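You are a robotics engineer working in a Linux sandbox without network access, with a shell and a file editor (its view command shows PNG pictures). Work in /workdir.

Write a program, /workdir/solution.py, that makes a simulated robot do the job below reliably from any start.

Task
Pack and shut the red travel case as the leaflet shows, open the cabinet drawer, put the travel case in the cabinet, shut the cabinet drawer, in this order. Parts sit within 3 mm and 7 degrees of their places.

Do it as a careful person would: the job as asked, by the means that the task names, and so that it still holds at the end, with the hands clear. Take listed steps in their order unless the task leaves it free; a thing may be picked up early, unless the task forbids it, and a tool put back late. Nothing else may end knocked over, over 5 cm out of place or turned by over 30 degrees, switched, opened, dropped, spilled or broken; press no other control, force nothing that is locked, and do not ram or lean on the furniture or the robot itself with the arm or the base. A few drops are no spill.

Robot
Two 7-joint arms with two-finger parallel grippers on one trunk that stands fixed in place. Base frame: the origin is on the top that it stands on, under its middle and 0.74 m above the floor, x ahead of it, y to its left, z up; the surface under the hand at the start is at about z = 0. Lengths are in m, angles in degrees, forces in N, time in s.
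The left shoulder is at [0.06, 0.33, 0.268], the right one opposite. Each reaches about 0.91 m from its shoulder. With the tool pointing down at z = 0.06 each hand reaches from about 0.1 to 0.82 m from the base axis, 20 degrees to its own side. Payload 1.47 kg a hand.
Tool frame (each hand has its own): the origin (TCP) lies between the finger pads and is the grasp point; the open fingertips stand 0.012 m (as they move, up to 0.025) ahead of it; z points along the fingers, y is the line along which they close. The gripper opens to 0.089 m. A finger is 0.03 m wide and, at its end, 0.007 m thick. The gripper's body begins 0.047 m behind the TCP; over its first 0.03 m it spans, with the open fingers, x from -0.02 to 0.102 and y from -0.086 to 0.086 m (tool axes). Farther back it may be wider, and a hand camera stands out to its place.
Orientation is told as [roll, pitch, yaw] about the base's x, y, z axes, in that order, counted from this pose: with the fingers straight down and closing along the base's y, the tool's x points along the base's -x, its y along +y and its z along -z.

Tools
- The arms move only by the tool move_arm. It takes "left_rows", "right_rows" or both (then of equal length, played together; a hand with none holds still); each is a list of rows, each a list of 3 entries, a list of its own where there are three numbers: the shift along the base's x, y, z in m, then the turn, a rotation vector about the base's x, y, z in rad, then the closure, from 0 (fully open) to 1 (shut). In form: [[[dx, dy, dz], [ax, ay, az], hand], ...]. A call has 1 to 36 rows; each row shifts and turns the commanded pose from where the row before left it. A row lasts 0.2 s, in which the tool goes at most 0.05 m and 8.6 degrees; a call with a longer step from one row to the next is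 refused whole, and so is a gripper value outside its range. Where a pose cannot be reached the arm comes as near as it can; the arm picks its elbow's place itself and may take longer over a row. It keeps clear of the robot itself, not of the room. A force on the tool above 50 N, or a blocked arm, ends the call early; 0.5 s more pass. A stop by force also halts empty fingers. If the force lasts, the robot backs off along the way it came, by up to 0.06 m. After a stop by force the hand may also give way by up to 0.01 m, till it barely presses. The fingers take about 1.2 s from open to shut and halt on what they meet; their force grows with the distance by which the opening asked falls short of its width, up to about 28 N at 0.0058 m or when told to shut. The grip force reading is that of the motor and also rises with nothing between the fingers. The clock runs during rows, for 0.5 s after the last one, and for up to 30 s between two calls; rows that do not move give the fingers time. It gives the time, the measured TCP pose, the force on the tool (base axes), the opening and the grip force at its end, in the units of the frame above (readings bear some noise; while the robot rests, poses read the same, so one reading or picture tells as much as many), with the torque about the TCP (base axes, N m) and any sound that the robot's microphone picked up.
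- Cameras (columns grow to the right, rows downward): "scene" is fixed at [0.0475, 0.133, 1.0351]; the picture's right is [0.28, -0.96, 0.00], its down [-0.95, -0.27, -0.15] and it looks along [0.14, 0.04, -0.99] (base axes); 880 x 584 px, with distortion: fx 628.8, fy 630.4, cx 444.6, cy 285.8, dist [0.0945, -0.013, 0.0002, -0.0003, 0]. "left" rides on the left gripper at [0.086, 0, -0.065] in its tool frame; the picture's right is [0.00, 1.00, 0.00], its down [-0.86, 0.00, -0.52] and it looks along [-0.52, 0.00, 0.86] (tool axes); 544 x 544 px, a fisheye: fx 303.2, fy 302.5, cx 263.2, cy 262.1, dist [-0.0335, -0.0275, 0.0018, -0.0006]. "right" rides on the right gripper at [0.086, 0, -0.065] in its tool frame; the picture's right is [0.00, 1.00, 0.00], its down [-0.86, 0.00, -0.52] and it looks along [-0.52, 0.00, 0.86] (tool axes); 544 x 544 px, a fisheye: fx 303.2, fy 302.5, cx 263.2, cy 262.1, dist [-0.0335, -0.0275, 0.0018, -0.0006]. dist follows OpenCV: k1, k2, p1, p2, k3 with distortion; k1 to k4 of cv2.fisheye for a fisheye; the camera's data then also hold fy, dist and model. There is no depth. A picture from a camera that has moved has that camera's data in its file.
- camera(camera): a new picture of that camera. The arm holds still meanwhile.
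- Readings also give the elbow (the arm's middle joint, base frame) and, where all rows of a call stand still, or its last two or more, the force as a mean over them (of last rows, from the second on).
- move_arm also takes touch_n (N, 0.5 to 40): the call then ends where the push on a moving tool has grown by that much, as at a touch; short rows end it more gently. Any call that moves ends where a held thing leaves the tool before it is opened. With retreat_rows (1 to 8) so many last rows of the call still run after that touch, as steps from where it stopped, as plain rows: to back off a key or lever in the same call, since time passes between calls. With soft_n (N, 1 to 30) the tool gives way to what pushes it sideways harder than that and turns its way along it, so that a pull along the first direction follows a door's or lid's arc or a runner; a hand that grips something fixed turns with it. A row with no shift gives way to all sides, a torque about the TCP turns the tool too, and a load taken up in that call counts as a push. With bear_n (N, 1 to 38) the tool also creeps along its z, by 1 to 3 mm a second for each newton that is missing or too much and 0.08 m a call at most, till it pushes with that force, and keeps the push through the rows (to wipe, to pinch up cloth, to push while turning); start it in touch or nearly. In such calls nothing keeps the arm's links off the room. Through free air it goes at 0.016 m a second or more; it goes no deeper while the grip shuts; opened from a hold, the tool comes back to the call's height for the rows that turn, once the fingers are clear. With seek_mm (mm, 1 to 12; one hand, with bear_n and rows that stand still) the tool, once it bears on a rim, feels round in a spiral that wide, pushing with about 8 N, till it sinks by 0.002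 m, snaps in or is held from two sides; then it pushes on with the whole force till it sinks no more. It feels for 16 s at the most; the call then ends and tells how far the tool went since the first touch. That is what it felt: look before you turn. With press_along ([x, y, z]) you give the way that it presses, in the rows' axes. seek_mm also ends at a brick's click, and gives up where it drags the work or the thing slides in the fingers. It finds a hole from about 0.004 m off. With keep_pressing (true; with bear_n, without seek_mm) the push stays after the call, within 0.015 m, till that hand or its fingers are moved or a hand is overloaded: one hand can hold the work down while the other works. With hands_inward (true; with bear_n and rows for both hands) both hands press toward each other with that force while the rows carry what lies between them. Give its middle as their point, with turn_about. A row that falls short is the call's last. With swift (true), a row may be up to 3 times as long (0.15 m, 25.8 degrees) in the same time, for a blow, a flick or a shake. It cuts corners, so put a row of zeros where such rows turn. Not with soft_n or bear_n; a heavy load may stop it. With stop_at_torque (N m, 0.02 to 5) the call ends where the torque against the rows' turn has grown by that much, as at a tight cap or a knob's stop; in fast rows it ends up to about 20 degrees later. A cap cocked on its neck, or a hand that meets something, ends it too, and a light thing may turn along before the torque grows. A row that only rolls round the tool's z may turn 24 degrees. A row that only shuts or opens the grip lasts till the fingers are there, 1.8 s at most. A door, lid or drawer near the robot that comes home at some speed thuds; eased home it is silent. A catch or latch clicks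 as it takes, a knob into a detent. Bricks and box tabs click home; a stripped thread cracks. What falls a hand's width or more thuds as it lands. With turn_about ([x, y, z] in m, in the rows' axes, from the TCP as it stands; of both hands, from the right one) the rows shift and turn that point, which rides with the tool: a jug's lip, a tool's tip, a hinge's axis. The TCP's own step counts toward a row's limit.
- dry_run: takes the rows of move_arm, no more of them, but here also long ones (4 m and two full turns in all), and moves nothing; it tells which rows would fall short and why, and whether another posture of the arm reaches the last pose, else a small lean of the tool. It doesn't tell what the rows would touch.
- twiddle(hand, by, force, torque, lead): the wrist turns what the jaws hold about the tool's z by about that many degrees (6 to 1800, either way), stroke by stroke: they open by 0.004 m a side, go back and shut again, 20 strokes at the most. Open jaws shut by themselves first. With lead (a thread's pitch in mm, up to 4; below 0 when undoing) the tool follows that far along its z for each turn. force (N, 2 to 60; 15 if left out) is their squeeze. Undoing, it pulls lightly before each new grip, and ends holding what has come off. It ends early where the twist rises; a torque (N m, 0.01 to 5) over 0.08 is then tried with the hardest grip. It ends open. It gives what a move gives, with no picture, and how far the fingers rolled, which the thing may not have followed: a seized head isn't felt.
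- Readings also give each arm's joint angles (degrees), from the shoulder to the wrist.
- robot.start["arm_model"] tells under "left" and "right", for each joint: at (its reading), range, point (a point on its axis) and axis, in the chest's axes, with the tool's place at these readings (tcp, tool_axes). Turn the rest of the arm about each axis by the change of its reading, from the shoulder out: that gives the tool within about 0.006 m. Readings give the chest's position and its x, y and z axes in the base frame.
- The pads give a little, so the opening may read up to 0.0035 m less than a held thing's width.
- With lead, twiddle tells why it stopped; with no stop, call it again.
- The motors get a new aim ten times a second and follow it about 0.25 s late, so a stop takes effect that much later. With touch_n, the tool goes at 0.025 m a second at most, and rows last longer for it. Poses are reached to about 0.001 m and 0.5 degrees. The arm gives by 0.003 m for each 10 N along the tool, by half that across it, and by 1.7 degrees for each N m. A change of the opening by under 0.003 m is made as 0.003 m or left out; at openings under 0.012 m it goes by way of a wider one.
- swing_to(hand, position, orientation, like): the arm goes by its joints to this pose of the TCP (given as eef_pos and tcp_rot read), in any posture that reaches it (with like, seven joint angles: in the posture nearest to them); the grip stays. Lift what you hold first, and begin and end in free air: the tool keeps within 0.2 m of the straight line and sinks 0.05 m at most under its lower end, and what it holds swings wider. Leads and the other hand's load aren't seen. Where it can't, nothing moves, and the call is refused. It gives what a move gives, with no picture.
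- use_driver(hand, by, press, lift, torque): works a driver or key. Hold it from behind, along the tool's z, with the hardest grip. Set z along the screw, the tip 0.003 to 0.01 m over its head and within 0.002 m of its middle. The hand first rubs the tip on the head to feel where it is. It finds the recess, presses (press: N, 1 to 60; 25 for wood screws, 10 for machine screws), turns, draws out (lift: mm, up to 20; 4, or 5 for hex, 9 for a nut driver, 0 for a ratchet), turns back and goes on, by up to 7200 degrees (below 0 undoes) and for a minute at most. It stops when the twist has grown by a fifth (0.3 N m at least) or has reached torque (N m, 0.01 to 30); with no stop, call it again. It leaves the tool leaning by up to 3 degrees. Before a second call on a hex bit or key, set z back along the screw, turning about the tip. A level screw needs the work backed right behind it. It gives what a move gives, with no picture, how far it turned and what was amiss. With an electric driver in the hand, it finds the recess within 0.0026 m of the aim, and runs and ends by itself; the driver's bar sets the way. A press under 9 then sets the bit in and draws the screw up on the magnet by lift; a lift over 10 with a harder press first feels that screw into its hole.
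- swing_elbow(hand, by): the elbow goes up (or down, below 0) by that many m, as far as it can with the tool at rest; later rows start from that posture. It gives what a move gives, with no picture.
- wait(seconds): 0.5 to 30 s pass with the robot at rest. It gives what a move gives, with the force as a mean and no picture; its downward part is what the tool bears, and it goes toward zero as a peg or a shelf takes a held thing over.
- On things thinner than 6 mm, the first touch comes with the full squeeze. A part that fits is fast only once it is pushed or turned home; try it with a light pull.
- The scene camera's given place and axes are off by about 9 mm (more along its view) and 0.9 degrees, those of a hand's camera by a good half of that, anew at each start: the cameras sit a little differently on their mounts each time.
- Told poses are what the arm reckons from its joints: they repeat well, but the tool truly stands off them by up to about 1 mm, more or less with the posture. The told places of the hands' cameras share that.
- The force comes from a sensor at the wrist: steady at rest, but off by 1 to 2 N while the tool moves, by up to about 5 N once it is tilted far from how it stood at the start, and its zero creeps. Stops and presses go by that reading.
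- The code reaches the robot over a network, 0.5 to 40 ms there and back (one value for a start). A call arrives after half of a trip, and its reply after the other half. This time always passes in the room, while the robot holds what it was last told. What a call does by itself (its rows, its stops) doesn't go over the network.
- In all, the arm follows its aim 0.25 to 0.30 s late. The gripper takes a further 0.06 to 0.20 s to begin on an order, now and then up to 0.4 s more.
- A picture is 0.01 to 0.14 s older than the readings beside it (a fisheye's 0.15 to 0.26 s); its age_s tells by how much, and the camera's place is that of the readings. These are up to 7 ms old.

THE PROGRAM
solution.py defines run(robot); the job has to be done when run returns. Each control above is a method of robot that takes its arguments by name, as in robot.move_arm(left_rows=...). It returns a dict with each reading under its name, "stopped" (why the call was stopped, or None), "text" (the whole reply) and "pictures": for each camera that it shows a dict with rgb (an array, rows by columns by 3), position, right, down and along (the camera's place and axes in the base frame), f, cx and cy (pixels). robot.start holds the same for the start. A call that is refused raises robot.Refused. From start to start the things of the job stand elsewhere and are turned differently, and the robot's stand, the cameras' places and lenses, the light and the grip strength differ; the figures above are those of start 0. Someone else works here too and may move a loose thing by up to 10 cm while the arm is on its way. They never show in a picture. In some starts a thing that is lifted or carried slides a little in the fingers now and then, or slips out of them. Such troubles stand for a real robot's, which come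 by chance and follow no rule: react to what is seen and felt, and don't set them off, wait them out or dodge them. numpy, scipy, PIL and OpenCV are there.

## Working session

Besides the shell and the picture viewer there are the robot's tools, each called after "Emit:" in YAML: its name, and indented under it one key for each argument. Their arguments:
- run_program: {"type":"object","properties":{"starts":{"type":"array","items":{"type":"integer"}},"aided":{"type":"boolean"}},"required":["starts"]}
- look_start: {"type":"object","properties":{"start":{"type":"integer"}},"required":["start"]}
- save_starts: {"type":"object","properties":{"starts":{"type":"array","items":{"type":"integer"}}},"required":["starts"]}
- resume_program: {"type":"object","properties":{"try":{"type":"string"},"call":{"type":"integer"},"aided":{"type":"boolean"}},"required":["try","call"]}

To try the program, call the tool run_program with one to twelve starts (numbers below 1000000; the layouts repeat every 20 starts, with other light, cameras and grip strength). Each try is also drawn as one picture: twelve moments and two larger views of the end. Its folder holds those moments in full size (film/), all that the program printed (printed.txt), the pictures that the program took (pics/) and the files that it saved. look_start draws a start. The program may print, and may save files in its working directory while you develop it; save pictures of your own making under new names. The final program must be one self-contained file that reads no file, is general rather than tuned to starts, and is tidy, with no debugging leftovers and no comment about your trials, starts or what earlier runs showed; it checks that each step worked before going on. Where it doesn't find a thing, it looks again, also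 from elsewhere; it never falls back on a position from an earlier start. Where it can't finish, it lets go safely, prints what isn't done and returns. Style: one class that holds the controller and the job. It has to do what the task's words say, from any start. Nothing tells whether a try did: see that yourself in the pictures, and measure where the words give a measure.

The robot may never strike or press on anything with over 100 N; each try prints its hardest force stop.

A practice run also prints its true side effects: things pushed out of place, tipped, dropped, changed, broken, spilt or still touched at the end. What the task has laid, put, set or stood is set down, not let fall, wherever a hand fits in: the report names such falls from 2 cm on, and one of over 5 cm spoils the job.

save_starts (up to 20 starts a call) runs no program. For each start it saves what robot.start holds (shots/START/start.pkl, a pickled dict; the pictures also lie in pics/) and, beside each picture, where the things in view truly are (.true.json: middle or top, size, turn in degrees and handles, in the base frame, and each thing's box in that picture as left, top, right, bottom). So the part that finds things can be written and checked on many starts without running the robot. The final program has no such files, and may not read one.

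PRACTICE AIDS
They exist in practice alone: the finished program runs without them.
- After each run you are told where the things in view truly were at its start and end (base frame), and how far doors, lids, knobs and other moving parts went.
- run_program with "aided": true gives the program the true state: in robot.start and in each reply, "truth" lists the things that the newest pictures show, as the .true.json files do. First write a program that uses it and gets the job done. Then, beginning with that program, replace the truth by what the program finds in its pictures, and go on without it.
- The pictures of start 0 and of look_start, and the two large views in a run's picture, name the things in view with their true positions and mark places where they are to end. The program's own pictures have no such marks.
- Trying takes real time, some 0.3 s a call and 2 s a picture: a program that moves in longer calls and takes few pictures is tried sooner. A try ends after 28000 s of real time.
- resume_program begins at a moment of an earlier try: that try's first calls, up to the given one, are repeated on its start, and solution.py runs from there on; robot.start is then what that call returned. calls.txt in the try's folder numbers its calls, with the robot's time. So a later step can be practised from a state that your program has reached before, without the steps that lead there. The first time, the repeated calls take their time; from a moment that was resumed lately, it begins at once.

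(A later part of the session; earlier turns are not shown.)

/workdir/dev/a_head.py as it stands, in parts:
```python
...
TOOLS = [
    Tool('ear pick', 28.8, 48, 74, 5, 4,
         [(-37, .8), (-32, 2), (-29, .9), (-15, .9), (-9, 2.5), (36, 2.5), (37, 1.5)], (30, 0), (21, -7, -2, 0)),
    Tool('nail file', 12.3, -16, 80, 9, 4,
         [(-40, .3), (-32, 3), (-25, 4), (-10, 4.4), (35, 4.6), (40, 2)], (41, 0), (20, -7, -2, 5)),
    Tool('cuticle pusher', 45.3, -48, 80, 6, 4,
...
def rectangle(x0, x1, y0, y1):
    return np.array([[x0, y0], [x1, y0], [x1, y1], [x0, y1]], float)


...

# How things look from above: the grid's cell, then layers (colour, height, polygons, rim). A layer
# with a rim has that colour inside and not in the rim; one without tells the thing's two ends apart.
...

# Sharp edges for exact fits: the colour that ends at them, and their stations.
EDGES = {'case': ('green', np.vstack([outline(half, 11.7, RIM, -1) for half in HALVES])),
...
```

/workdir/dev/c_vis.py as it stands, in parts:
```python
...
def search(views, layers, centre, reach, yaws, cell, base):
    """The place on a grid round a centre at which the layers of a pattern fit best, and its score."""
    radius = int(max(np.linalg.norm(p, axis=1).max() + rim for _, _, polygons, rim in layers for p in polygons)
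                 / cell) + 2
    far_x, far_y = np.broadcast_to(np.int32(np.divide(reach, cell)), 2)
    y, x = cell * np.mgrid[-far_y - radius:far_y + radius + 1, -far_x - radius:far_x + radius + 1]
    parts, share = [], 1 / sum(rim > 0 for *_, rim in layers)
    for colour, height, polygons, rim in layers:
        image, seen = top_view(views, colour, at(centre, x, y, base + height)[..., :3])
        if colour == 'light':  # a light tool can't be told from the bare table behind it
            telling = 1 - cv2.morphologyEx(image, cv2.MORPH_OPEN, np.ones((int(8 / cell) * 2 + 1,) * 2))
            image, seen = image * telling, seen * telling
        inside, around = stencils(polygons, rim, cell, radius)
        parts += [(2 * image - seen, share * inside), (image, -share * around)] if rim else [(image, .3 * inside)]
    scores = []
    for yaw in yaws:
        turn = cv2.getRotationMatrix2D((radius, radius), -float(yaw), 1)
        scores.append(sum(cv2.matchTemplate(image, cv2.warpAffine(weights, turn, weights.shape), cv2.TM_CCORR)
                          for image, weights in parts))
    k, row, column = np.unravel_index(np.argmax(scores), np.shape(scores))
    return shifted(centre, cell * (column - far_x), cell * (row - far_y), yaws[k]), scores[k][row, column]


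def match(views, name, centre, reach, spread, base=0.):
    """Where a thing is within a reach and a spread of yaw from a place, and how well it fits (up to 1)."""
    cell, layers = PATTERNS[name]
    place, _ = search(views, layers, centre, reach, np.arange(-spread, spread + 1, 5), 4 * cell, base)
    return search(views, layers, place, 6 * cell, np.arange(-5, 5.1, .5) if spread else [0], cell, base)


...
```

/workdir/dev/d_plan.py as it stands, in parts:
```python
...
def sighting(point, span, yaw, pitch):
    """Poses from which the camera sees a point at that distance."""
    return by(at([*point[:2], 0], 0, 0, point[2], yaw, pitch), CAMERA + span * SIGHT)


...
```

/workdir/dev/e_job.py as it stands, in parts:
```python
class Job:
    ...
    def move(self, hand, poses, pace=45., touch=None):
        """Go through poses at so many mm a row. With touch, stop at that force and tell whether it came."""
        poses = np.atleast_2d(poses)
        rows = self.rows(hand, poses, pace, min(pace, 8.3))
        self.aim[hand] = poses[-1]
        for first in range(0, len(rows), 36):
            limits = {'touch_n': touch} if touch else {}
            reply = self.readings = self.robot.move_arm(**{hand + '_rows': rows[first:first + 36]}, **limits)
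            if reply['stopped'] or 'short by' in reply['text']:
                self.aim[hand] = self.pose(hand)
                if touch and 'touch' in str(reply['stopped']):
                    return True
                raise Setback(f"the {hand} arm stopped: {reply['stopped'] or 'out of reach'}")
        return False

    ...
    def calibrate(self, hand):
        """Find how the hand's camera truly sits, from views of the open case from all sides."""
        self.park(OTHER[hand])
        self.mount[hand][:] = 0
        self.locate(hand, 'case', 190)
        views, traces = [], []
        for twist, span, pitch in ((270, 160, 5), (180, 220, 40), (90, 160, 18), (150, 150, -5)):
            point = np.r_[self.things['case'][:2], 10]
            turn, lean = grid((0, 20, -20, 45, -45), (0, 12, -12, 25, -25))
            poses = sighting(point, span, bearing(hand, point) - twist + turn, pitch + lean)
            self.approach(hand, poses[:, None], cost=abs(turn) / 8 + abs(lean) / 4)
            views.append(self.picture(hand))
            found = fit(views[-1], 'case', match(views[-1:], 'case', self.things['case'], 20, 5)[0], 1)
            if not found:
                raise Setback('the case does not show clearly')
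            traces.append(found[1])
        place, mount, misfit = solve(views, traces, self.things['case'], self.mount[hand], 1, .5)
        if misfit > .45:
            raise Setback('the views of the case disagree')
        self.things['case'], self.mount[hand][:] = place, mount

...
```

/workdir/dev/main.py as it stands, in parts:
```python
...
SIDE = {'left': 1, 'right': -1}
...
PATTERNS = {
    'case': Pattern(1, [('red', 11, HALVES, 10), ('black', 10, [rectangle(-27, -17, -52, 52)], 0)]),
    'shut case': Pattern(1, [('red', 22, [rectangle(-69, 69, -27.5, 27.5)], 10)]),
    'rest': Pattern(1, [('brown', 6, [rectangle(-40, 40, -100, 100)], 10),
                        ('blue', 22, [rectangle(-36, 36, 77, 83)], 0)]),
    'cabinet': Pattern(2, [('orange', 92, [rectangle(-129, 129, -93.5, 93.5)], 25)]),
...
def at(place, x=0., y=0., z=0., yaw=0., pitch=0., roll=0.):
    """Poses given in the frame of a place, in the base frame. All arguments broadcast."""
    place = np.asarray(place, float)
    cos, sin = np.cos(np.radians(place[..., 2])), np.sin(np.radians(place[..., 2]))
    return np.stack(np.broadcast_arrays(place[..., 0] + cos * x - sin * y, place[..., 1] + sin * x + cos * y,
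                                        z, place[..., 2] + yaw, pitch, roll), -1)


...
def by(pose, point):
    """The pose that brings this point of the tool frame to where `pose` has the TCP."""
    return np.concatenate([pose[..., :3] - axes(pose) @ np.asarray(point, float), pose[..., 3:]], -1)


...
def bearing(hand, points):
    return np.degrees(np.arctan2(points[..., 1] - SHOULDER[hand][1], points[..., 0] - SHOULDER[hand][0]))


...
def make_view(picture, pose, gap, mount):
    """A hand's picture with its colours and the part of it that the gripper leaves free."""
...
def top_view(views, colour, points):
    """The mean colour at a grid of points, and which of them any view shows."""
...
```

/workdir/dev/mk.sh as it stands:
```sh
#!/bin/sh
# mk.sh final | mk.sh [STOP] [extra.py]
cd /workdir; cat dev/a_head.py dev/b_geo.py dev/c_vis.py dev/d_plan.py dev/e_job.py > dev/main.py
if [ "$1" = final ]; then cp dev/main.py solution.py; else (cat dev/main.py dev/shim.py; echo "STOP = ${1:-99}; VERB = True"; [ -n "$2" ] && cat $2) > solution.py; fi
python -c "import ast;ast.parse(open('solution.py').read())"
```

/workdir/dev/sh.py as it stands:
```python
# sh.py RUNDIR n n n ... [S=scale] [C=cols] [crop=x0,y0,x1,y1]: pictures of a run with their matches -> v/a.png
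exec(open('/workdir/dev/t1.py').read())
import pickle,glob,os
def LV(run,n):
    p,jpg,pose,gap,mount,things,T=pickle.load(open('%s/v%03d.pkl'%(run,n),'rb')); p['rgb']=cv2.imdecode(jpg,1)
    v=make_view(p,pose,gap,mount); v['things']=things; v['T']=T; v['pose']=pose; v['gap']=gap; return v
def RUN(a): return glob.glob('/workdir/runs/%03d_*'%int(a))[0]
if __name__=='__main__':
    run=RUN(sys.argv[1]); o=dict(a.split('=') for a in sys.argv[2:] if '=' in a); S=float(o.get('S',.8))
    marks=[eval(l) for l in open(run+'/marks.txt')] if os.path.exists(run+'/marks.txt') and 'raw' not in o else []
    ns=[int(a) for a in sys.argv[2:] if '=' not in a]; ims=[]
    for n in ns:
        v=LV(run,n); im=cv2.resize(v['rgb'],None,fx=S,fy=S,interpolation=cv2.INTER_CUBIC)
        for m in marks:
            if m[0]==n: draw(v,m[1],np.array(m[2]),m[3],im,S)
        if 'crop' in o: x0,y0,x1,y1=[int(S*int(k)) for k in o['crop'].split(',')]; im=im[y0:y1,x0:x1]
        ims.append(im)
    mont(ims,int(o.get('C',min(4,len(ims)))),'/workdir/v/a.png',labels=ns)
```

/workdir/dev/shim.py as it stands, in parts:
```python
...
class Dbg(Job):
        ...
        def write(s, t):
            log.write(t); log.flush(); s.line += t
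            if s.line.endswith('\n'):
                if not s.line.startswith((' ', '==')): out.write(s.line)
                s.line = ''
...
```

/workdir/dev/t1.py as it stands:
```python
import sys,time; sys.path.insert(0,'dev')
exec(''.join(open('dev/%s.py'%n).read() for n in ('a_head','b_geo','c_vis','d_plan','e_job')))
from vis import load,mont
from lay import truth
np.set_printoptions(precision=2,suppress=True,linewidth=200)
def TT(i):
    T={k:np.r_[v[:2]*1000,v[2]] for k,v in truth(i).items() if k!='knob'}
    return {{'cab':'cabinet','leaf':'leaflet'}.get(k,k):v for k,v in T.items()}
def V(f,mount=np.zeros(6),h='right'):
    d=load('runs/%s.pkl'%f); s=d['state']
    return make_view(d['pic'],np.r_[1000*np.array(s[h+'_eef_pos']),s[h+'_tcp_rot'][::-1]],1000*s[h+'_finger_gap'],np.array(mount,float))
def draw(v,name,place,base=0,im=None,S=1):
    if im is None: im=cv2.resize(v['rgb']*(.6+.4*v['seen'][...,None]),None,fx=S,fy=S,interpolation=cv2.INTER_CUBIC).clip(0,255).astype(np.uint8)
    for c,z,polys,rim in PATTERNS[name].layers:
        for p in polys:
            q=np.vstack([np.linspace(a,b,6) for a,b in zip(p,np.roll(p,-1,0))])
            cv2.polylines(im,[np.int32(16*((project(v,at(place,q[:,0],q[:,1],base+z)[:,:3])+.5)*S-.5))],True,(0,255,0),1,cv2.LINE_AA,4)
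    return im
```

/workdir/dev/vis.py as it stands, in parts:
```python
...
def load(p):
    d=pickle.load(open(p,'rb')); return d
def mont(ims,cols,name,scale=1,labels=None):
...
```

Emit:
run_program:
  starts: [13]
  aided: true

```text
start 13: the program ran to its end; ended at 198 s after 112 calls; force stops 0; side effects: none; picture: runs/021_start13/film.png
truly, at the start (base frame, m): travel case middle [0.217, -0.016, 0.007], turned 0.0 degrees; knurled cuticle pusher middle [0.36, -0.211, 0.02], turned -95.0 degrees; brass ear pick middle [0.456, -0.22, 0.02], turned -95.0 degrees; pocket nail file middle [0.392, -0.214, 0.02], turned -95.0 degrees; fingernail clipper middle [0.328, -0.208, 0.021], turned -95.0 degrees; slant tweezers middle [0.488, -0.222, 0.021], turned -95.0 degrees; toenail clipper middle [0.424, -0.217, 0.022], turned -95.0 degrees; cabinet drawer middle [0.388, 0.283, 0.034], slid to 0.0 (shut 0.0, open 0.135); one drawer cabinet middle [0.416, 0.288, 0.046], turned -80.0 degrees; tool rest middle [0.408, -0.215, 0.009], turned -95.0 degrees; travel case lid middle [0.217, 0.042, 0.004], turned to 180.0 degrees (shut 0.0, open 180.0); knurled cuticle pusher elastic middle [0.195, 0.058, 0.009], slid to -0.0 (shut 0.0, open 0.004); brass ear pick elastic middle [0.195, 0.042, 0.009], slid to -0.0 (shut 0.0, open 0.004); manicure leaflet middle [0.643, -0.111, 0.133], turned -95.0 degrees; pocket nail file elastic middle [0.195, 0.025, 0.009], slid to -0.0 (shut 0.0, open 0.004); toenail clipper elastic middle [0.195, -0.032, 0.008], slid to -0.0 (shut 0.0, open 0.004)
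truly, at the end (base frame, m): travel case middle [0.217, -0.016, 0.007], turned 0.0 degrees; knurled cuticle pusher middle [0.36, -0.211, 0.02], turned -95.0 degrees; brass ear pick middle [0.456, -0.22, 0.02], turned -95.0 degrees; pocket nail file middle [0.392, -0.214, 0.02], turned -95.0 degrees; fingernail clipper middle [0.328, -0.208, 0.021], turned -95.0 degrees; slant tweezers middle [0.488, -0.222, 0.021], turned -95.0 degrees; toenail clipper middle [0.424, -0.217, 0.022], turned -95.0 degrees; cabinet drawer middle [0.388, 0.283, 0.034], slid to 0.0 (shut 0.0, open 0.135); knurled cuticle pusher elastic middle [0.195, 0.058, 0.009], slid to -0.0 (shut 0.0, open 0.004); brass ear pick elastic middle [0.195, 0.042, 0.009], slid to -0.0 (shut 0.0, open 0.004); travel case lid middle [0.217, 0.042, 0.004], turned to 180.0 degrees (shut 0.0, open 180.0); pocket nail file elastic middle [0.195, 0.025, 0.009], slid to -0.0 (shut 0.0, open 0.004); fingernail clipper elastic middle [0.195, 0.001, 0.007], slid to -0.0 (shut 0.0, open 0.004); slant tweezers elastic middle [0.195, -0.015, 0.007], slid to -0.0 (shut 0.0, open 0.004); toenail clipper elastic middle [0.195, -0.032, 0.008], slid to -0.0 (shut 0.0, open 0.004); one drawer cabinet middle [0.416, 0.288, 0.046], turned -80.0 degrees
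truly, parts that move: cabinet drawer slides from 0 (shut) to 135 (open) mm: 0 at the start, 0 to 0 on the way, 0 at the end; travel case lid turns from 0 (shut) to 180 (open) degrees: 180 at the start, 180 to 180 on the way, 180 at the end; knurled cuticle pusher elastic slides from 0 (shut) to 4 (open) mm: -0 at the start, -0 to -0 on the way, -0 at the end; brass ear pick elastic slides from 0 (shut) to 4 (open) mm: -0 at the start, -0 to -0 on the way, -0 at the end; pocket nail file elastic slides from 0 (shut) to 4 (open) mm: -0 at the start, -0 to -0 on the way, -0 at the end; toenail clipper elastic slides from 0 (shut) to 4 (open) mm: -0 at the start, -0 to -0 on the way, -0 at the end; slant tweezers elastic slides from 0 (shut) to 4 (open) mm: -0 at the start, -0 to -0 on the way, -0 at the end; fingernail clipper elastic slides from 0 (shut) to 4 (open) mm: -0 at the start, -0 to -0 on the way, -0 at the end
find the things: not seen: leaflet
find the things: not seen: leaflet
find the things: not seen: leaflet
find the things: not seen: leaflet
Not done: find the things, calibrate the right hand's camera, make room to work, feel the height of the case, calibrate the left hand's camera, pack the ear pick, pack the nail file, pack the cuticle pusher, pack the fingernail clipper, pack the toenail clipper, pack the tweezers
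```

```bash
cd /workdir; head -14 runs/021_start13/log.txt; grep == runs/021_start13/log.txt; python dev/sh.py 21 1 2 3 S=0.9
```

```text
== find the things t=0 real 0
  pic 1 right [ 300.1 -170.   329.9 -180.    14.9   -0.2] j [ 60 -49 -12 141 -21  78  54] t=8
  pic 2 left [300.2 249.7 330.1 179.9  15.   -0.2] j [ 48 -60 -13 146 -21  82  41] t=13
    match case [216.  15.   0.] d [ -15. -184.   90.] 0.69
    match rest [ 410.1 -211.2  -95. ] d [211.2  10.1  -5. ] 0.44
    match cabinet [413.7 289.6 -80. ] d [-289.6   13.7   10. ] 0.77
    match leaflet [ 49.1 609.8 -53.5] d [-609.8 -350.9   36.5] 0.00
  pic 3 right [ 330.  -399.8  330.1  180.    14.8    0. ] j [ 19 -58 -22 144 -20  77   7] t=25
    match case [216.  15.   0.] d [ -15. -184.   90.] 0.69
    match rest [ 409.9 -213.2  -95. ] d [213.2   9.9  -5. ] 0.46
    match cabinet [413.7 289.6 -80. ] d [-289.6   13.7   10. ] 0.77
    match leaflet [ 49.1 609.8 -53.5] d [-609.8 -350.9   36.5] 0.00
  pic 4 left [329.8 470.3 330.3 179.8  15.    0.1] j [-54 -47  13 140  21  75 -47] t=34
    match case [217.  14.   0.] d [ -14. -183.   90.] 0.64
== find the things t=0 real 0
== find the things t=53 real 29
== find the things t=102 real 54
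== find the things t=150 real 79
```

View /workdir/v/a.png

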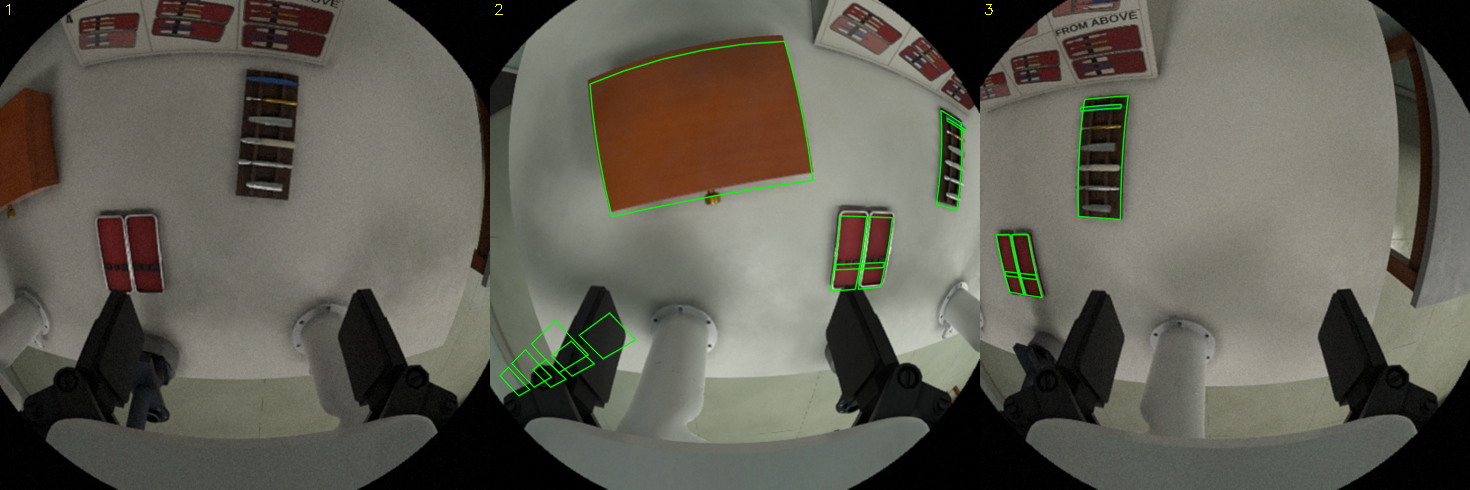

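```bash
cd /workdir && cat > dev/t4.py <<'E'
__name__='x'; exec(open('dev/sh.py').read())
def SV(i):
    st=load('shots/%d/start.pkl'%i)
    return [make_view(st['pictures'][h],np.r_[1000*np.array(st[h+'_eef_pos']),st[h+'_tcp_rot'][::-1]],89,np.zeros(6)) for h in SIDE]
ims=[]
for i,vs in ((13,SV(13)+[LV(RUN(21),n) for n in (1,2)]),(0,SV(0)),(9,SV(9)),(17,SV(17))):
    T=TT(i); y,x=2.*np.mgrid[-75:75,-130:130]
    for z in (64,168):
        im,seen=top_view(vs,'pink',at(T['leaflet'],x,y,z)[...,:3]); im=np.dstack([im,im,np.maximum(im,.4*(1-seen))])*255
        im=np.ascontiguousarray(im.astype(np.uint8))
        for c,zz,polys,rim in PATTERNS['leaflet'].layers:
            if zz==z: cv2.polylines(im,[np.int32(p/2+[130,75]) for p in polys],True,(0,255,0))
        ims.append(im)
mont(ims,4,'v/a.png',scale=1.5)
E
python dev/t4.py
```

```text
(no output)
```

View /workdir/v/a.png

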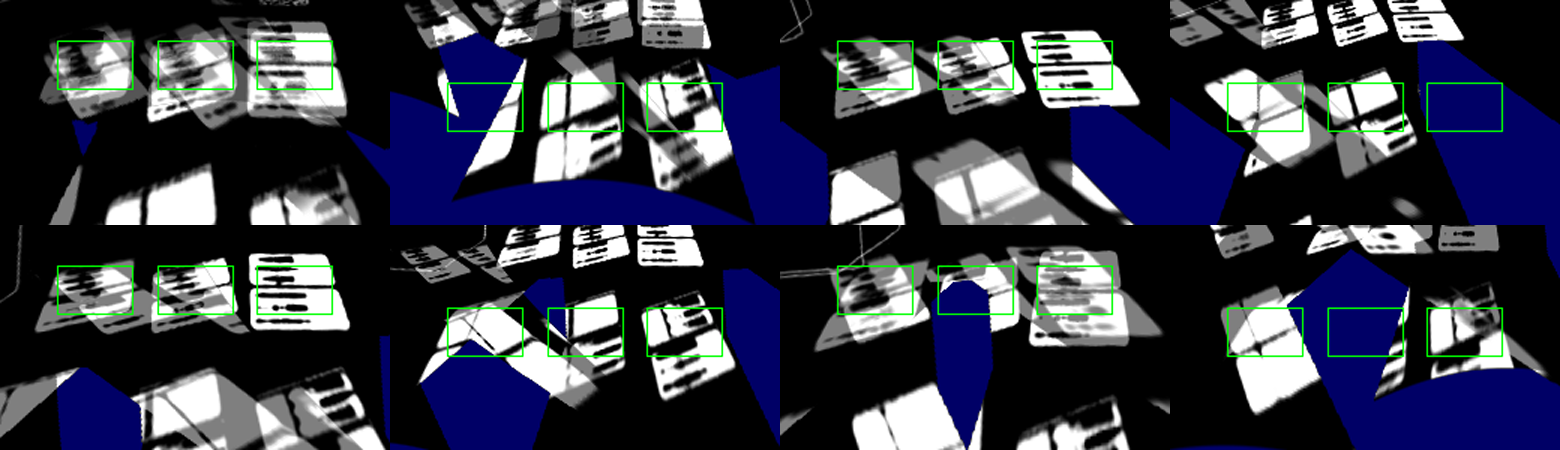

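```bash
cd /workdir && python - <<'E'
s=open('dev/a_head.py').read()
a=s.index("# How things look from above"); b=s.index("# Sharp edges")
s=s[:a]+'''def leaflet_strip(up, columns, half, weight):
    """A level strip of the leaflet's leaning face, that far up from its lower edge."""
    y = .47 * up - 96.5
    return Layer('pink', .88 * up, [rectangle(x - half, x + half, y - 5, y + 5) for x in columns], weight, 0)


# How things look from above: the cell of the finest search and layers of colour. A layer with a
# rim also asks that its colour ends at its polygons.
Layer = namedtuple('Layer', 'colour height polygons weight rim')
HALVES = [rectangle(-67.4, 67.4, 3.15, 54.2), rectangle(-67.4, 67.4, -54.2, -3.15)]
PATTERNS = {
    'case': (1, [Layer('red', 11, HALVES, 1, 10), Layer('black', 10, [rectangle(-27, -17, -52, 52)], .3, 0)]),
    'shut case': (1, [Layer('red', 22, [rectangle(-69, 69, -27.5, 27.5)], 1, 10)]),
    'rest': (1, [Layer('brown', 6, [rectangle(-40, 40, -100, 100)], 1, 10),
                 Layer('blue', 22, [rectangle(-36, 36, 77, 83)], .3, 0)]),
    'cabinet': (2, [Layer('orange', 92, [rectangle(-129, 129, -93.5, 93.5)], 1, 25)]),
    'knob': (.5, [Layer('brass', 44, [rectangle(-11, 11, -6, 6)], 1, 4)]),
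    'leaflet': (2, [leaflet_strip(up, (-133, 0, 133), 45, .25) for up in (48, 95, 172, 205)]
                + [leaflet_strip(up, (0,), 200, -.3) for up in (8, 137)]
                + [leaflet_strip(up, (-200, -67, 67, 200), 8, -.3) for up in (72, 190)]),
}
PATTERNS.update({tool.name: (.4, [Layer('light', .7 * tool.height, [
    np.array(tool.profile + [(x, -y) for x, y in tool.profile[::-1]], float)], 1, 2)]) for tool in TOOLS})

'''+s[b:]
open('dev/a_head.py','w').write(s)
s=open('dev/c_vis.py').read()
s=s.replace("""    radius = int(max(np.linalg.norm(p, axis=1).max() + rim for _, _, polygons, rim in layers for p in polygons)
                 / cell) + 2
""","""    radius = int(max(np.linalg.norm(np.vstack(layer.polygons), axis=1).max() + layer.rim
                     for layer in layers) / cell) + 2
""").replace("""    parts, share = [], 1 / sum(rim > 0 for *_, rim in layers)
    for colour, height, polygons, rim in layers:""","""    parts = []
    for colour, height, polygons, weight, rim in layers:""").replace("[(2 * image - seen, share * inside), (image, -share * around)] if rim else [(image, .3 * inside)]","[(2 * image - seen, weight * inside), (image, -weight * around)] if rim else [(image, weight * inside)]")
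open('dev/c_vis.py','w').write(s)
s=open('dev/t1.py').read().replace("for c,z,polys,rim in PATTERNS[name].layers","for c,z,polys,w,rim in PATTERNS[name][1]"); open('dev/t1.py','w').write(s)
E
cat > dev/t4.py <<'E'
__name__='x'; exec(open('dev/sh.py').read())
def SV(i):
    st=load('shots/%d/start.pkl'%i)
    return [make_view(st['pictures'][h],np.r_[1000*np.array(st[h+'_eef_pos']),st[h+'_tcp_rot'][::-1]],89,np.zeros(6)) for h in SIDE]
np.set_printoptions(precision=0)
for i,vs in [(13,SV(13)+[LV(RUN(21),n) for n in (1,2)])]+[(i,SV(i)) for i in range(20)]:
    T=TT(i); t=time.time(); p,s=match(vs,'leaflet',np.array([400.,0,-90]),(600,350),60); print(i,p-T.get('leaflet',0),'%.2f %.1fs'%(s,time.time()-t))
E
python dev/t4.py
```

```text
13 [ 7.  3. -1.] 0.65 1.1s
0 [ 8. -4. -1.] 0.66 0.9s
1 [-1. -4. -4.] 0.62 0.9s
2 [ 5. -4.  0.] 0.70 0.8s
3 [13.  0. -1.] 0.56 0.9s
4 [3. 6. 0.] 0.62 1.1s
5 [ 661. -157. -102.] 0.73 0.9s
6 [ 4.  2. -1.] 0.59 0.8s
7 [-2. -9. -2.] 0.62 0.9s
8 [1. 3. 0.] 0.65 0.9s
9 [0. 1. 1.] 0.62 0.8s
10 [ 636. -144.  -92.] 0.65 0.9s
11 [ 2.  2. -1.] 0.71 0.9s
12 [ 1. -3. -2.] 0.60 0.9s
13 [ 9.  3. -1.] 0.60 0.8s
14 [678. -62. -92.] 0.49 0.8s
15 [-4. -0. -1.] 0.51 0.8s
16 [ 7.  6. -1.] 0.60 0.8s
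17 [ 9. -7. -2.] 0.60 0.8s
18 [ 4. -1. -1.] 0.67 0.8s
19 [-6. -1. -2.] 0.57 0.8s
```

```bash
cd /workdir && dev/mk.sh
```

```text
(no output)
```

Emit:
run_program:
  starts: [13]
  aided: true

```text
start 13: the program crashed; ended at 78 s after 48 calls; force stops 0; side effects: mc case is still touched; mc lid is still touched; picture: runs/022_start13/film.png
truly, at the start (base frame, m): travel case middle [0.217, -0.016, 0.007], turned 0.0 degrees; knurled cuticle pusher middle [0.36, -0.211, 0.02], turned -95.0 degrees; brass ear pick middle [0.456, -0.22, 0.02], turned -95.0 degrees; pocket nail file middle [0.392, -0.214, 0.02], turned -95.0 degrees; fingernail clipper middle [0.328, -0.208, 0.021], turned -95.0 degrees; slant tweezers middle [0.488, -0.222, 0.021], turned -95.0 degrees; toenail clipper middle [0.424, -0.217, 0.022], turned -95.0 degrees; cabinet drawer middle [0.388, 0.283, 0.034], slid to 0.0 (shut 0.0, open 0.135); one drawer cabinet middle [0.416, 0.288, 0.046], turned -80.0 degrees; tool rest middle [0.408, -0.215, 0.009], turned -95.0 degrees; travel case lid middle [0.217, 0.042, 0.004], turned to 180.0 degrees (shut 0.0, open 180.0); knurled cuticle pusher elastic middle [0.195, 0.058, 0.009], slid to -0.0 (shut 0.0, open 0.004); brass ear pick elastic middle [0.195, 0.042, 0.009], slid to -0.0 (shut 0.0, open 0.004); manicure leaflet middle [0.643, -0.111, 0.133], turned -95.0 degrees; pocket nail file elastic middle [0.195, 0.025, 0.009], slid to -0.0 (shut 0.0, open 0.004); toenail clipper elastic middle [0.195, -0.032, 0.008], slid to -0.0 (shut 0.0, open 0.004)
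truly, at the end (base frame, m): travel case middle [0.315, -0.016, 0.007], turned -140.0 degrees; knurled cuticle pusher middle [0.36, -0.211, 0.02], turned -95.0 degrees; brass ear pick middle [0.456, -0.22, 0.02], turned -95.0 degrees; pocket nail file middle [0.392, -0.214, 0.02], turned -95.0 degrees; fingernail clipper middle [0.328, -0.208, 0.021], turned -95.0 degrees; slant tweezers middle [0.488, -0.222, 0.021], turned -95.0 degrees; toenail clipper middle [0.424, -0.217, 0.022], turned -95.0 degrees; cabinet drawer middle [0.388, 0.283, 0.034], slid to 0.0 (shut 0.0, open 0.135); pocket nail file elastic middle [0.359, -0.033, 0.009], slid to -0.0 (shut 0.0, open 0.004); fingernail clipper elastic middle [0.343, -0.015, 0.007], slid to -0.0 (shut 0.0, open 0.004); travel case lid middle [0.352, -0.06, 0.004], turned to 180.0 degrees (shut 0.0, open 180.0); brass ear pick elastic middle [0.369, -0.046, 0.009], slid to -0.0 (shut 0.0, open 0.004); slant tweezers elastic middle [0.333, -0.002, 0.007], slid to -0.0 (shut 0.0, open 0.004); toenail clipper elastic middle [0.322, 0.01, 0.008], slid to -0.0 (shut 0.0, open 0.004); knurled cuticle pusher elastic middle [0.38, -0.059, 0.009], slid to -0.0 (shut 0.0, open 0.004); tool rest middle [0.408, -0.215, 0.009], turned -95.0 degrees
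truly, parts that move: cabinet drawer slides from 0 (shut) to 135 (open) mm: 0 at the start, 0 to 0 on the way, 0 at the end; travel case lid turns from 0 (shut) to 180 (open) degrees: 180 at the start, 180 to 181 on the way, 180 at the end; knurled cuticle pusher elastic slides from 0 (shut) to 4 (open) mm: -0 at the start, -0 to -0 on the way, -0 at the end; brass ear pick elastic slides from 0 (shut) to 4 (open) mm: -0 at the start, -0 to -0 on the way, -0 at the end; pocket nail file elastic slides from 0 (shut) to 4 (open) mm: -0 at the start, -0 to -0 on the way, -0 at the end; toenail clipper elastic slides from 0 (shut) to 4 (open) mm: -0 at the start, -0 to -0 on the way, -0 at the end; slant tweezers elastic slides from 0 (shut) to 4 (open) mm: -0 at the start, -0 to -0 on the way, -0 at the end; fingernail clipper elastic slides from 0 (shut) to 4 (open) mm: -0 at the start, -0 to -0 on the way, -0 at the end
 to work: the right arm stopped: stopped in row 6 (right hand): the force on the tool changed by as much as was asked; the commanded pose now lies on the row's line, as far along as the tool got
Traceback (most recent call last):
  File "solution.py", line 903, in run
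    step()
    ~~~~^^
  File "solution.py", line 973, in f
    print('==', name, 't=%.0f' % self.readings['time'], 'real %.0f' % (_time.time() - T0)); step()
                                                                                            ~~~~^^
  File "solution.py", line 711, in arrange
    self.move_case(case)
    ~~~~~~~~~~~~~~^^^^^^
  File "solution.py", line 726, in move_case
    self.carry('right', 'case', goal, there[index], 15)
    ~~~~~~~~~~^^^^^^^^^^^^^^^^^^^^^^^^^^^^^^^^^^^^^^^^^
  File "solution.py", line 739, in carry
    self.move(hand, raised(pose, -2), 3, touch=3)
    ~~~~~~~~~^^^^^^^^^^^^^^^^^^^^^^^^^^^^^^^^^^^^
  File "solution.py", line 950, in move
    r = super().move(hand, poses, pace, touch)
  File "solution.py", line 518, in move
    raise Setback(f"the {hand} arm stopped: {reply['stopped'] or 'out of reach'}")
RuntimeError: the right arm stopped: stopped in row 6 (right hand): the force on the tool changed by as much as was asked; the commanded pose now lies on the row's line, as far along as the tool got

During handling of the above exception, another exception occurred:

Traceback (most recent call last):
  File "solution.py", line 991, in run
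    try: Dbg(robot).run()
         ~~~~~~~~~~~~~~^^
  File "solution.py", line 969, in run
    super().run()
    ~~~~~~~~~~~^^
  File "solution.py", line 907, in run
    self.let_go()
    ~~~~~~~~~~~^^
  File "solution.py", line 588, in let_go
    self.move(hand, raised(self.aim[hand], 27 - self.aim[hand][2]), 4, touch=3)
    ~~~~~~~~~^^^^^^^^^^^^^^^^^^^^^^^^^^^^^^^^^^^^^^^^^^^^^^^^^^^^^^^^^^^^^^^^^^
  File "solution.py", line 950, in move
    r = super().move(hand, poses, pace, touch)
  File "solution.py", line 518, in move
    raise Setback(f"the {hand} arm stopped: {reply['stopped'] or 'out of reach'}")
RuntimeError: the right arm stopped: stopped in row 2 (right hand): the force on the tool changed by as much as was asked; the commanded pose now lies on the row's line, as far along as the tool got
```

```bash
cd /workdir; head -120 runs/022_start13/log.txt | cut -c1-210
```

```text
== find the things t=0 real 0
  pic 1 right [ 299.7 -170.1  329.6 -179.8   15.     0.1] j [ 60 -49 -12 141 -21  78  54] t=8
  pic 2 left [300.  250.  330.2 180.   15.2   0. ] j [ 48 -60 -13 146 -21  82  41] t=13
    match case [216.  15.   0.] d [ -15. -184.   90.] 0.69
    match rest [ 410.1 -211.2  -95. ] d [211.2  10.1  -5. ] 0.43
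    match cabinet [413.7 289.6 -80. ] d [-289.6   13.7   10. ] 0.76
    match leaflet [ 650.3 -108.2  -96. ] d [108.2 250.3  -6. ] 0.65
== calibrate the right hand's camera t=13 real 8
  pic 3 right [ 169.   -24.5  111.9 -139.9   17.9   -0.1] j [ 74 -26  -2 167 -25  24  53] t=26
    match case [220.  13.   1.] d [ 4. -2.  1.] 0.98
    fit case (array([220. ,  13.4,   0.9]), 128)
  pic 4 right [180.7  31.7  94.5 155.    5.2   0. ] j [ 65  -3   8 145  -7  39 104] t=32
    match case [219.   11.4   0.9] d [-1. -2.  0.] 0.96
    fit case (array([220.3,  10.6,   0.9]), 128)
  pic 5 right [ 197.8  -35.5  145.1 -115.2   15.    -0.1] j [ 79 -33 -17 165 -16  32  11] t=37
    match case [220.   14.4   0.9] d [0. 1. 0.] 1.00
    fit case (array([219.1,  13.8,   0.9]), 128)
  pic 6 right [276.1 -12.   82.  -25.1  18.   -0.2] j [143 -25 -95 141 -11  42 -98] t=43
    match case [217.   15.4   0.9] d [-3.  2.  0.] 1.00
    fit case (array([217.2,  14.1,   0.9]), 128)
  pic 7 right [223.  -18.   91.5 -85.2  -4.9  -0.1] j [111  -8 -48 147 -13  43 -21] t=47
    match case [219.   14.4   0.9] d [-1.  1.  0.] 0.97
    fit case (array([219.1,  15.5,   1. ]), 128)
    solve [218.   13.1   1.7] [-1.95, 0.56, 3.9, -0.01, 0.41, -0.65] 0.23
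== make room to work t=47 real 23
  pic 8 right [ 374.6 -261.1  151.6 -125.1   18.1   -0.3] j [ 59 -54 -59 161 -44  48 -16] t=52
    match rest [ 408.9 -213.1  -94. ] d [ 2. -1.  1.] 0.53
  plan_table  (array([ 330.,  -40., -140.]), array([ 408.9, -213.1,  -94. ]))
  pic 9 right [223.5 -46.9  81.6 -85.   18.1  -0.1] j [103 -28 -61 167 -35  19 -19] t=58
    match case [218.   13.1   1.7] d [0. 0. 0.] 1.00
    fit case (array([217.6,  13.4,   1.7]), 128)
    touch right False [217.9  14.6  34.1   1.7   0.1   0. ] off [0.3 1.2 0.1] F [ 0.  -0.1  0.2] gap 25.8  
    grasp right [217.9  14.7  34.2   1.7   0.1   0. ] gap 6.8 7
make room to work: the right arm stopped: stopped in row 6 (right hand): the force on the tool changed by as much as was asked; the commanded pose now lies on the row's line, as far along as the tool got
```

```bash
cd /workdir && python - <<'E'
s=open('dev/e_job.py').read()
s=s.replace("'touch' in str(reply['stopped'])","'as much as was asked' in str(reply['stopped'])")
s=s.replace("""        for twist, span, pitch in ((270, 160, 5), (180, 220, 40), (90, 160, 18), (150, 150, -5)):""","""        for twist, span, pitch, aside in ((260, 170, 18, 55), (260, 170, 18, -55), (180, 240, 18, 0),
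                                          (100, 170, 18, 55), (100, 170, 18, -55), (150, 150, 0, 0)):""")
s=s.replace("poses = sighting(point, span, bearing(hand, point) - twist + turn, pitch + lean)","poses = by(sighting(point, span, bearing(hand, point) - twist + turn, pitch + lean), [0, aside, 0])")
open('dev/e_job.py','w').write(s)
E
dev/mk.sh
```

```text
(no output)
```

Emit:
run_program:
  starts: [13]
  aided: true

```text
start 13: the program ran to its end; ended at 191 s after 141 calls; force stops 0; side effects: none; picture: runs/023_start13/film.png
truly, at the start (base frame, m): travel case middle [0.217, -0.016, 0.007], turned 0.0 degrees; knurled cuticle pusher middle [0.36, -0.211, 0.02], turned -95.0 degrees; brass ear pick middle [0.456, -0.22, 0.02], turned -95.0 degrees; pocket nail file middle [0.392, -0.214, 0.02], turned -95.0 degrees; fingernail clipper middle [0.328, -0.208, 0.021], turned -95.0 degrees; slant tweezers middle [0.488, -0.222, 0.021], turned -95.0 degrees; toenail clipper middle [0.424, -0.217, 0.022], turned -95.0 degrees; cabinet drawer middle [0.388, 0.283, 0.034], slid to 0.0 (shut 0.0, open 0.135); one drawer cabinet middle [0.416, 0.288, 0.046], turned -80.0 degrees; tool rest middle [0.408, -0.215, 0.009], turned -95.0 degrees; travel case lid middle [0.217, 0.042, 0.004], turned to 180.0 degrees (shut 0.0, open 180.0); knurled cuticle pusher elastic middle [0.195, 0.058, 0.009], slid to -0.0 (shut 0.0, open 0.004); brass ear pick elastic middle [0.195, 0.042, 0.009], slid to -0.0 (shut 0.0, open 0.004); manicure leaflet middle [0.643, -0.111, 0.133], turned -95.0 degrees; pocket nail file elastic middle [0.195, 0.025, 0.009], slid to -0.0 (shut 0.0, open 0.004); toenail clipper elastic middle [0.195, -0.032,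 0.008], slid to -0.0 (shut 0.0, open 0.004)
truly, at the end (base frame, m): travel case middle [0.314, -0.017, 0.007], turned -143.0 degrees; knurled cuticle pusher middle [0.36, -0.211, 0.02], turned -95.0 degrees; brass ear pick middle [0.462, -0.22, 0.02], turned -97.0 degrees; pocket nail file middle [0.392, -0.214, 0.02], turned -95.0 degrees; fingernail clipper middle [0.328, -0.208, 0.021], turned -95.0 degrees; slant tweezers middle [0.488, -0.222, 0.021], turned -95.0 degrees; toenail clipper middle [0.424, -0.216, 0.022], turned -95.0 degrees; cabinet drawer middle [0.388, 0.283, 0.034], slid to 0.0 (shut 0.0, open 0.135); tool rest middle [0.408, -0.215, 0.009], turned -95.0 degrees; manicure leaflet middle [0.643, -0.111, 0.133], turned -95.0 degrees; knurled cuticle pusher elastic middle [0.376, -0.062, 0.009], slid to -0.0 (shut 0.0, open 0.004); travel case lid middle [0.349, -0.062, 0.004], turned to 180.0 degrees (shut 0.0, open 180.0); brass ear pick elastic middle [0.366, -0.049, 0.009], slid to -0.0 (shut 0.0, open 0.004); pocket nail file elastic middle [0.356, -0.036, 0.009], slid to -0.0 (shut 0.0, open 0.004); fingernail clipper elastic middle [0.341, -0.017, 0.007], slid to -0.0 (shut 0.0, open 0.004); slant tweezers elastic middle [0.332, -0.004, 0.007], slid to -0.0 (shut 0.0, open 0.004)
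truly, parts that move: cabinet drawer slides from 0 (shut) to 135 (open) mm: 0 at the start, 0 to 0 on the way, 0 at the end; travel case lid turns from 0 (shut) to 180 (open) degrees: 180 at the start, 180 to 181 on the way, 180 at the end; knurled cuticle pusher elastic slides from 0 (shut) to 4 (open) mm: -0 at the start, -0 to -0 on the way, -0 at the end; brass ear pick elastic slides from 0 (shut) to 4 (open) mm: -0 at the start, -0 to -0 on the way, -0 at the end; pocket nail file elastic slides from 0 (shut) to 4 (open) mm: -0 at the start, -0 to -0 on the way, -0 at the end; toenail clipper elastic slides from 0 (shut) to 4 (open) mm: -0 at the start, -0 to -0 on the way, -0 at the end; slant tweezers elastic slides from 0 (shut) to 4 (open) mm: -0 at the start, -0 to -0 on the way, -0 at the end; fingernail clipper elastic slides from 0 (shut) to 4 (open) mm: -0 at the start, -0 to -0 on the way, -0 at the end
pack the ear pick: the grip missed
pack the ear pick: the grip missed
pack the ear pick: the grip missed
pack the ear pick: the grip missed
Not done: pack the ear pick, pack the nail file, pack the cuticle pusher, pack the fingernail clipper, pack the toenail clipper, pack the tweezers
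```

```bash
cd /workdir; grep -v "match case\|fit case" runs/023_start13/log.txt | tail -n +14 | head -90 | cut -c1-170
```

```text
  pic 9 right [223.5 -26.   87.4 -84.9  -0.1   0.1] j [122 -18 -62 152 -26  39 -13] t=54
    solve [217.   13.3   0.3] [-0.93, 0.02, 2.98, -0.23, -0.31, 0.55] 0.35
== make room to work t=54 real 33
  pic 10 right [ 375.3 -261.5  151.4 -124.9   17.9   -0.5] j [ 64 -60 -62 159 -50  53 -12] t=58
    match rest [ 407.9 -213.   -95. ] d [ 2. -2.  0.] 0.54
  plan_table  (array([ 330.,  -40., -140.]), array([ 407.9, -213. ,  -95. ]))
  pic 11 right [222.5 -48.   82.  -85.2  18.   -0.3] j [109 -34 -69 165 -47  23 -10] t=64
    touch right False [217.3  14.   33.8   0.3   0.   -0.2] off [ 0.4  0.7 -0.2] F [ 0.2 -0.1  0.2] gap 25.8  
    grasp right [217.   14.   33.8   0.3  -0.1  -0.2] gap 6.8 7
    touch right True [ 331.1  -38.9   33.9 -139.9   -0.2    0. ] off [1.1 1.1 1.9] F [0.2 0.4 0.7] gap 6.8  stopped in row 6 (right hand): the force on the tool changed
  pic 12 right [ 273.2  -60.4   81.8 -160.1   18.3   -0.3] j [ 92 -18 -44 162 -57  25  79] t=86
== feel the height of the case t=86 real 52
    touch right False [ 287.3  -37.8   34.7 -140.5   -0.1   -0.2] off [-0.4 -0.  -0.7] F [ 0.2 -0.3  0. ] gap 0.0  
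    touch right True [ 287.7  -37.4   29.9 -140.5   -0.1   -0.2] off [0.  0.4 5.5] F [-0.2 -0.3  0.8] gap 0.0  stopped in row 8 (right hand): the force on the tool change
  level 0.5307692307692307
== calibrate the left hand's camera t=96 real 56
  pic 13 left [284.2   1.1 111.2 141.8  17.8   0.6] j [ 75 -11 -20 155 -25  18  39] t=107
  pic 14 left [415.9 -34.1  91.2  46.4  17.7   0.2] j [  78   25  -43  114   43   56 -123] t=113
  pic 15 left [336.7  41.7  91.   46.4  17.7   0.2] j [  87    2  -48  140   29   43 -116] t=116
  pic 16 left [297.    7.8 161.3 126.4  17.7   0.3] j [ 61 -18  -8 153  -4  27   3] t=121
  pic 17 left [ 253.4  -19.2   91.3 -153.7   18.     0.3] j [ 44   1  23 140 -28  42 116] t=126
  pic 18 left [ 302.5 -117.9   90.9 -153.7   18.     0.3] j [ 47  20  22 116 -33  50 117] t=129
  pic 19 left [297.2 -25.6  87.1 156.7   0.1   0.5] j [ 24   5  31 136  -4  37  36] t=133
    solve [ 330.1  -38.9 -142.6] [0.98, 2.49, 7.33, -0.2, 0.11, 0.35] 0.22
== pack the ear pick t=133 real 78
  pic 20 right [ 453.1 -247.4   90.   -94.9   -0.1    0. ] j [107 -76 -82 135 -74  85 -22] t=148
    match ear pick [ 455.  -215.9  -95. ] d [-1.2 -0.8  0. ] 0.58
    touch right False [ 452.7 -246.    43.1  -94.9   -0.1   -0.1] off [ 0.3 -0.2 -0.2] F [-0.1 -0.1  0. ] gap 18.7  
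    grasp right [ 453.3 -246.4   83.9  -94.8    0.3    0.1] gap 18.7 5
pack the ear pick: the grip missed
== pack the ear pick t=156 real 86
  pic 21 right [ 452.3 -246.5   89.6  -95.3   -0.3    0. ] j [107 -75 -82 135 -74  85 -21] t=159
    match ear pick [ 457.  -216.1  -95. ] d [-1.2  1.2  0. ] 0.45
    touch right False [ 453.9 -245.7   42.2  -95.3   -0.3   -0.1] off [-0.5  0.3 -1.1] F [0.1 0.  0.2] gap 18.7  
    grasp right [ 453.7 -245.7   82.8  -95.3   -0.3    0. ] gap 18.7 5
pack the ear pick: the grip missed
== pack the ear pick t=168 real 91
  pic 22 right [ 453.1 -247.3   89.8  -94.8    0.2    0. ] j [107 -76 -82 135 -75  85 -22] t=170
    match ear pick [ 458.6 -216.2  -96.5] d [-1.2  2.8 -1.5] 0.58
    touch right False [ 455.3 -246.3   42.2  -96.1    0.1   -0.1] off [ 0.1 -0.3 -1.1] F [-0.1 -0.1  0. ] gap 18.7  
    grasp right [ 455.2 -246.1   83.   -96.1    0.1   -0.1] gap 18.7 5
pack the ear pick: the grip missed
== pack the ear pick t=179 real 96
  pic 23 right [ 453.  -246.5   89.7  -95.1    0.1   -0.1] j [107 -75 -82 135 -74  85 -22] t=182
    match ear pick [ 459.8 -216.3  -96.5] d [-1.2  4.  -1.5] 0.54
    touch right False [ 456.8 -246.8   42.8  -96.5    0.    -0.2] off [ 0.4 -0.7 -0.5] F [-0.1  0.   0.2] gap 18.7  
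    grasp right [ 456.3 -246.6   82.7  -96.5    0.1   -0.1] gap 18.7 5
pack the ear pick: the grip missed
Not done: pack the ear pick, pack the nail file, pack the cuticle pusher, pack the fingernail clipper, pack the toenail clipper, pack the tweezers
```

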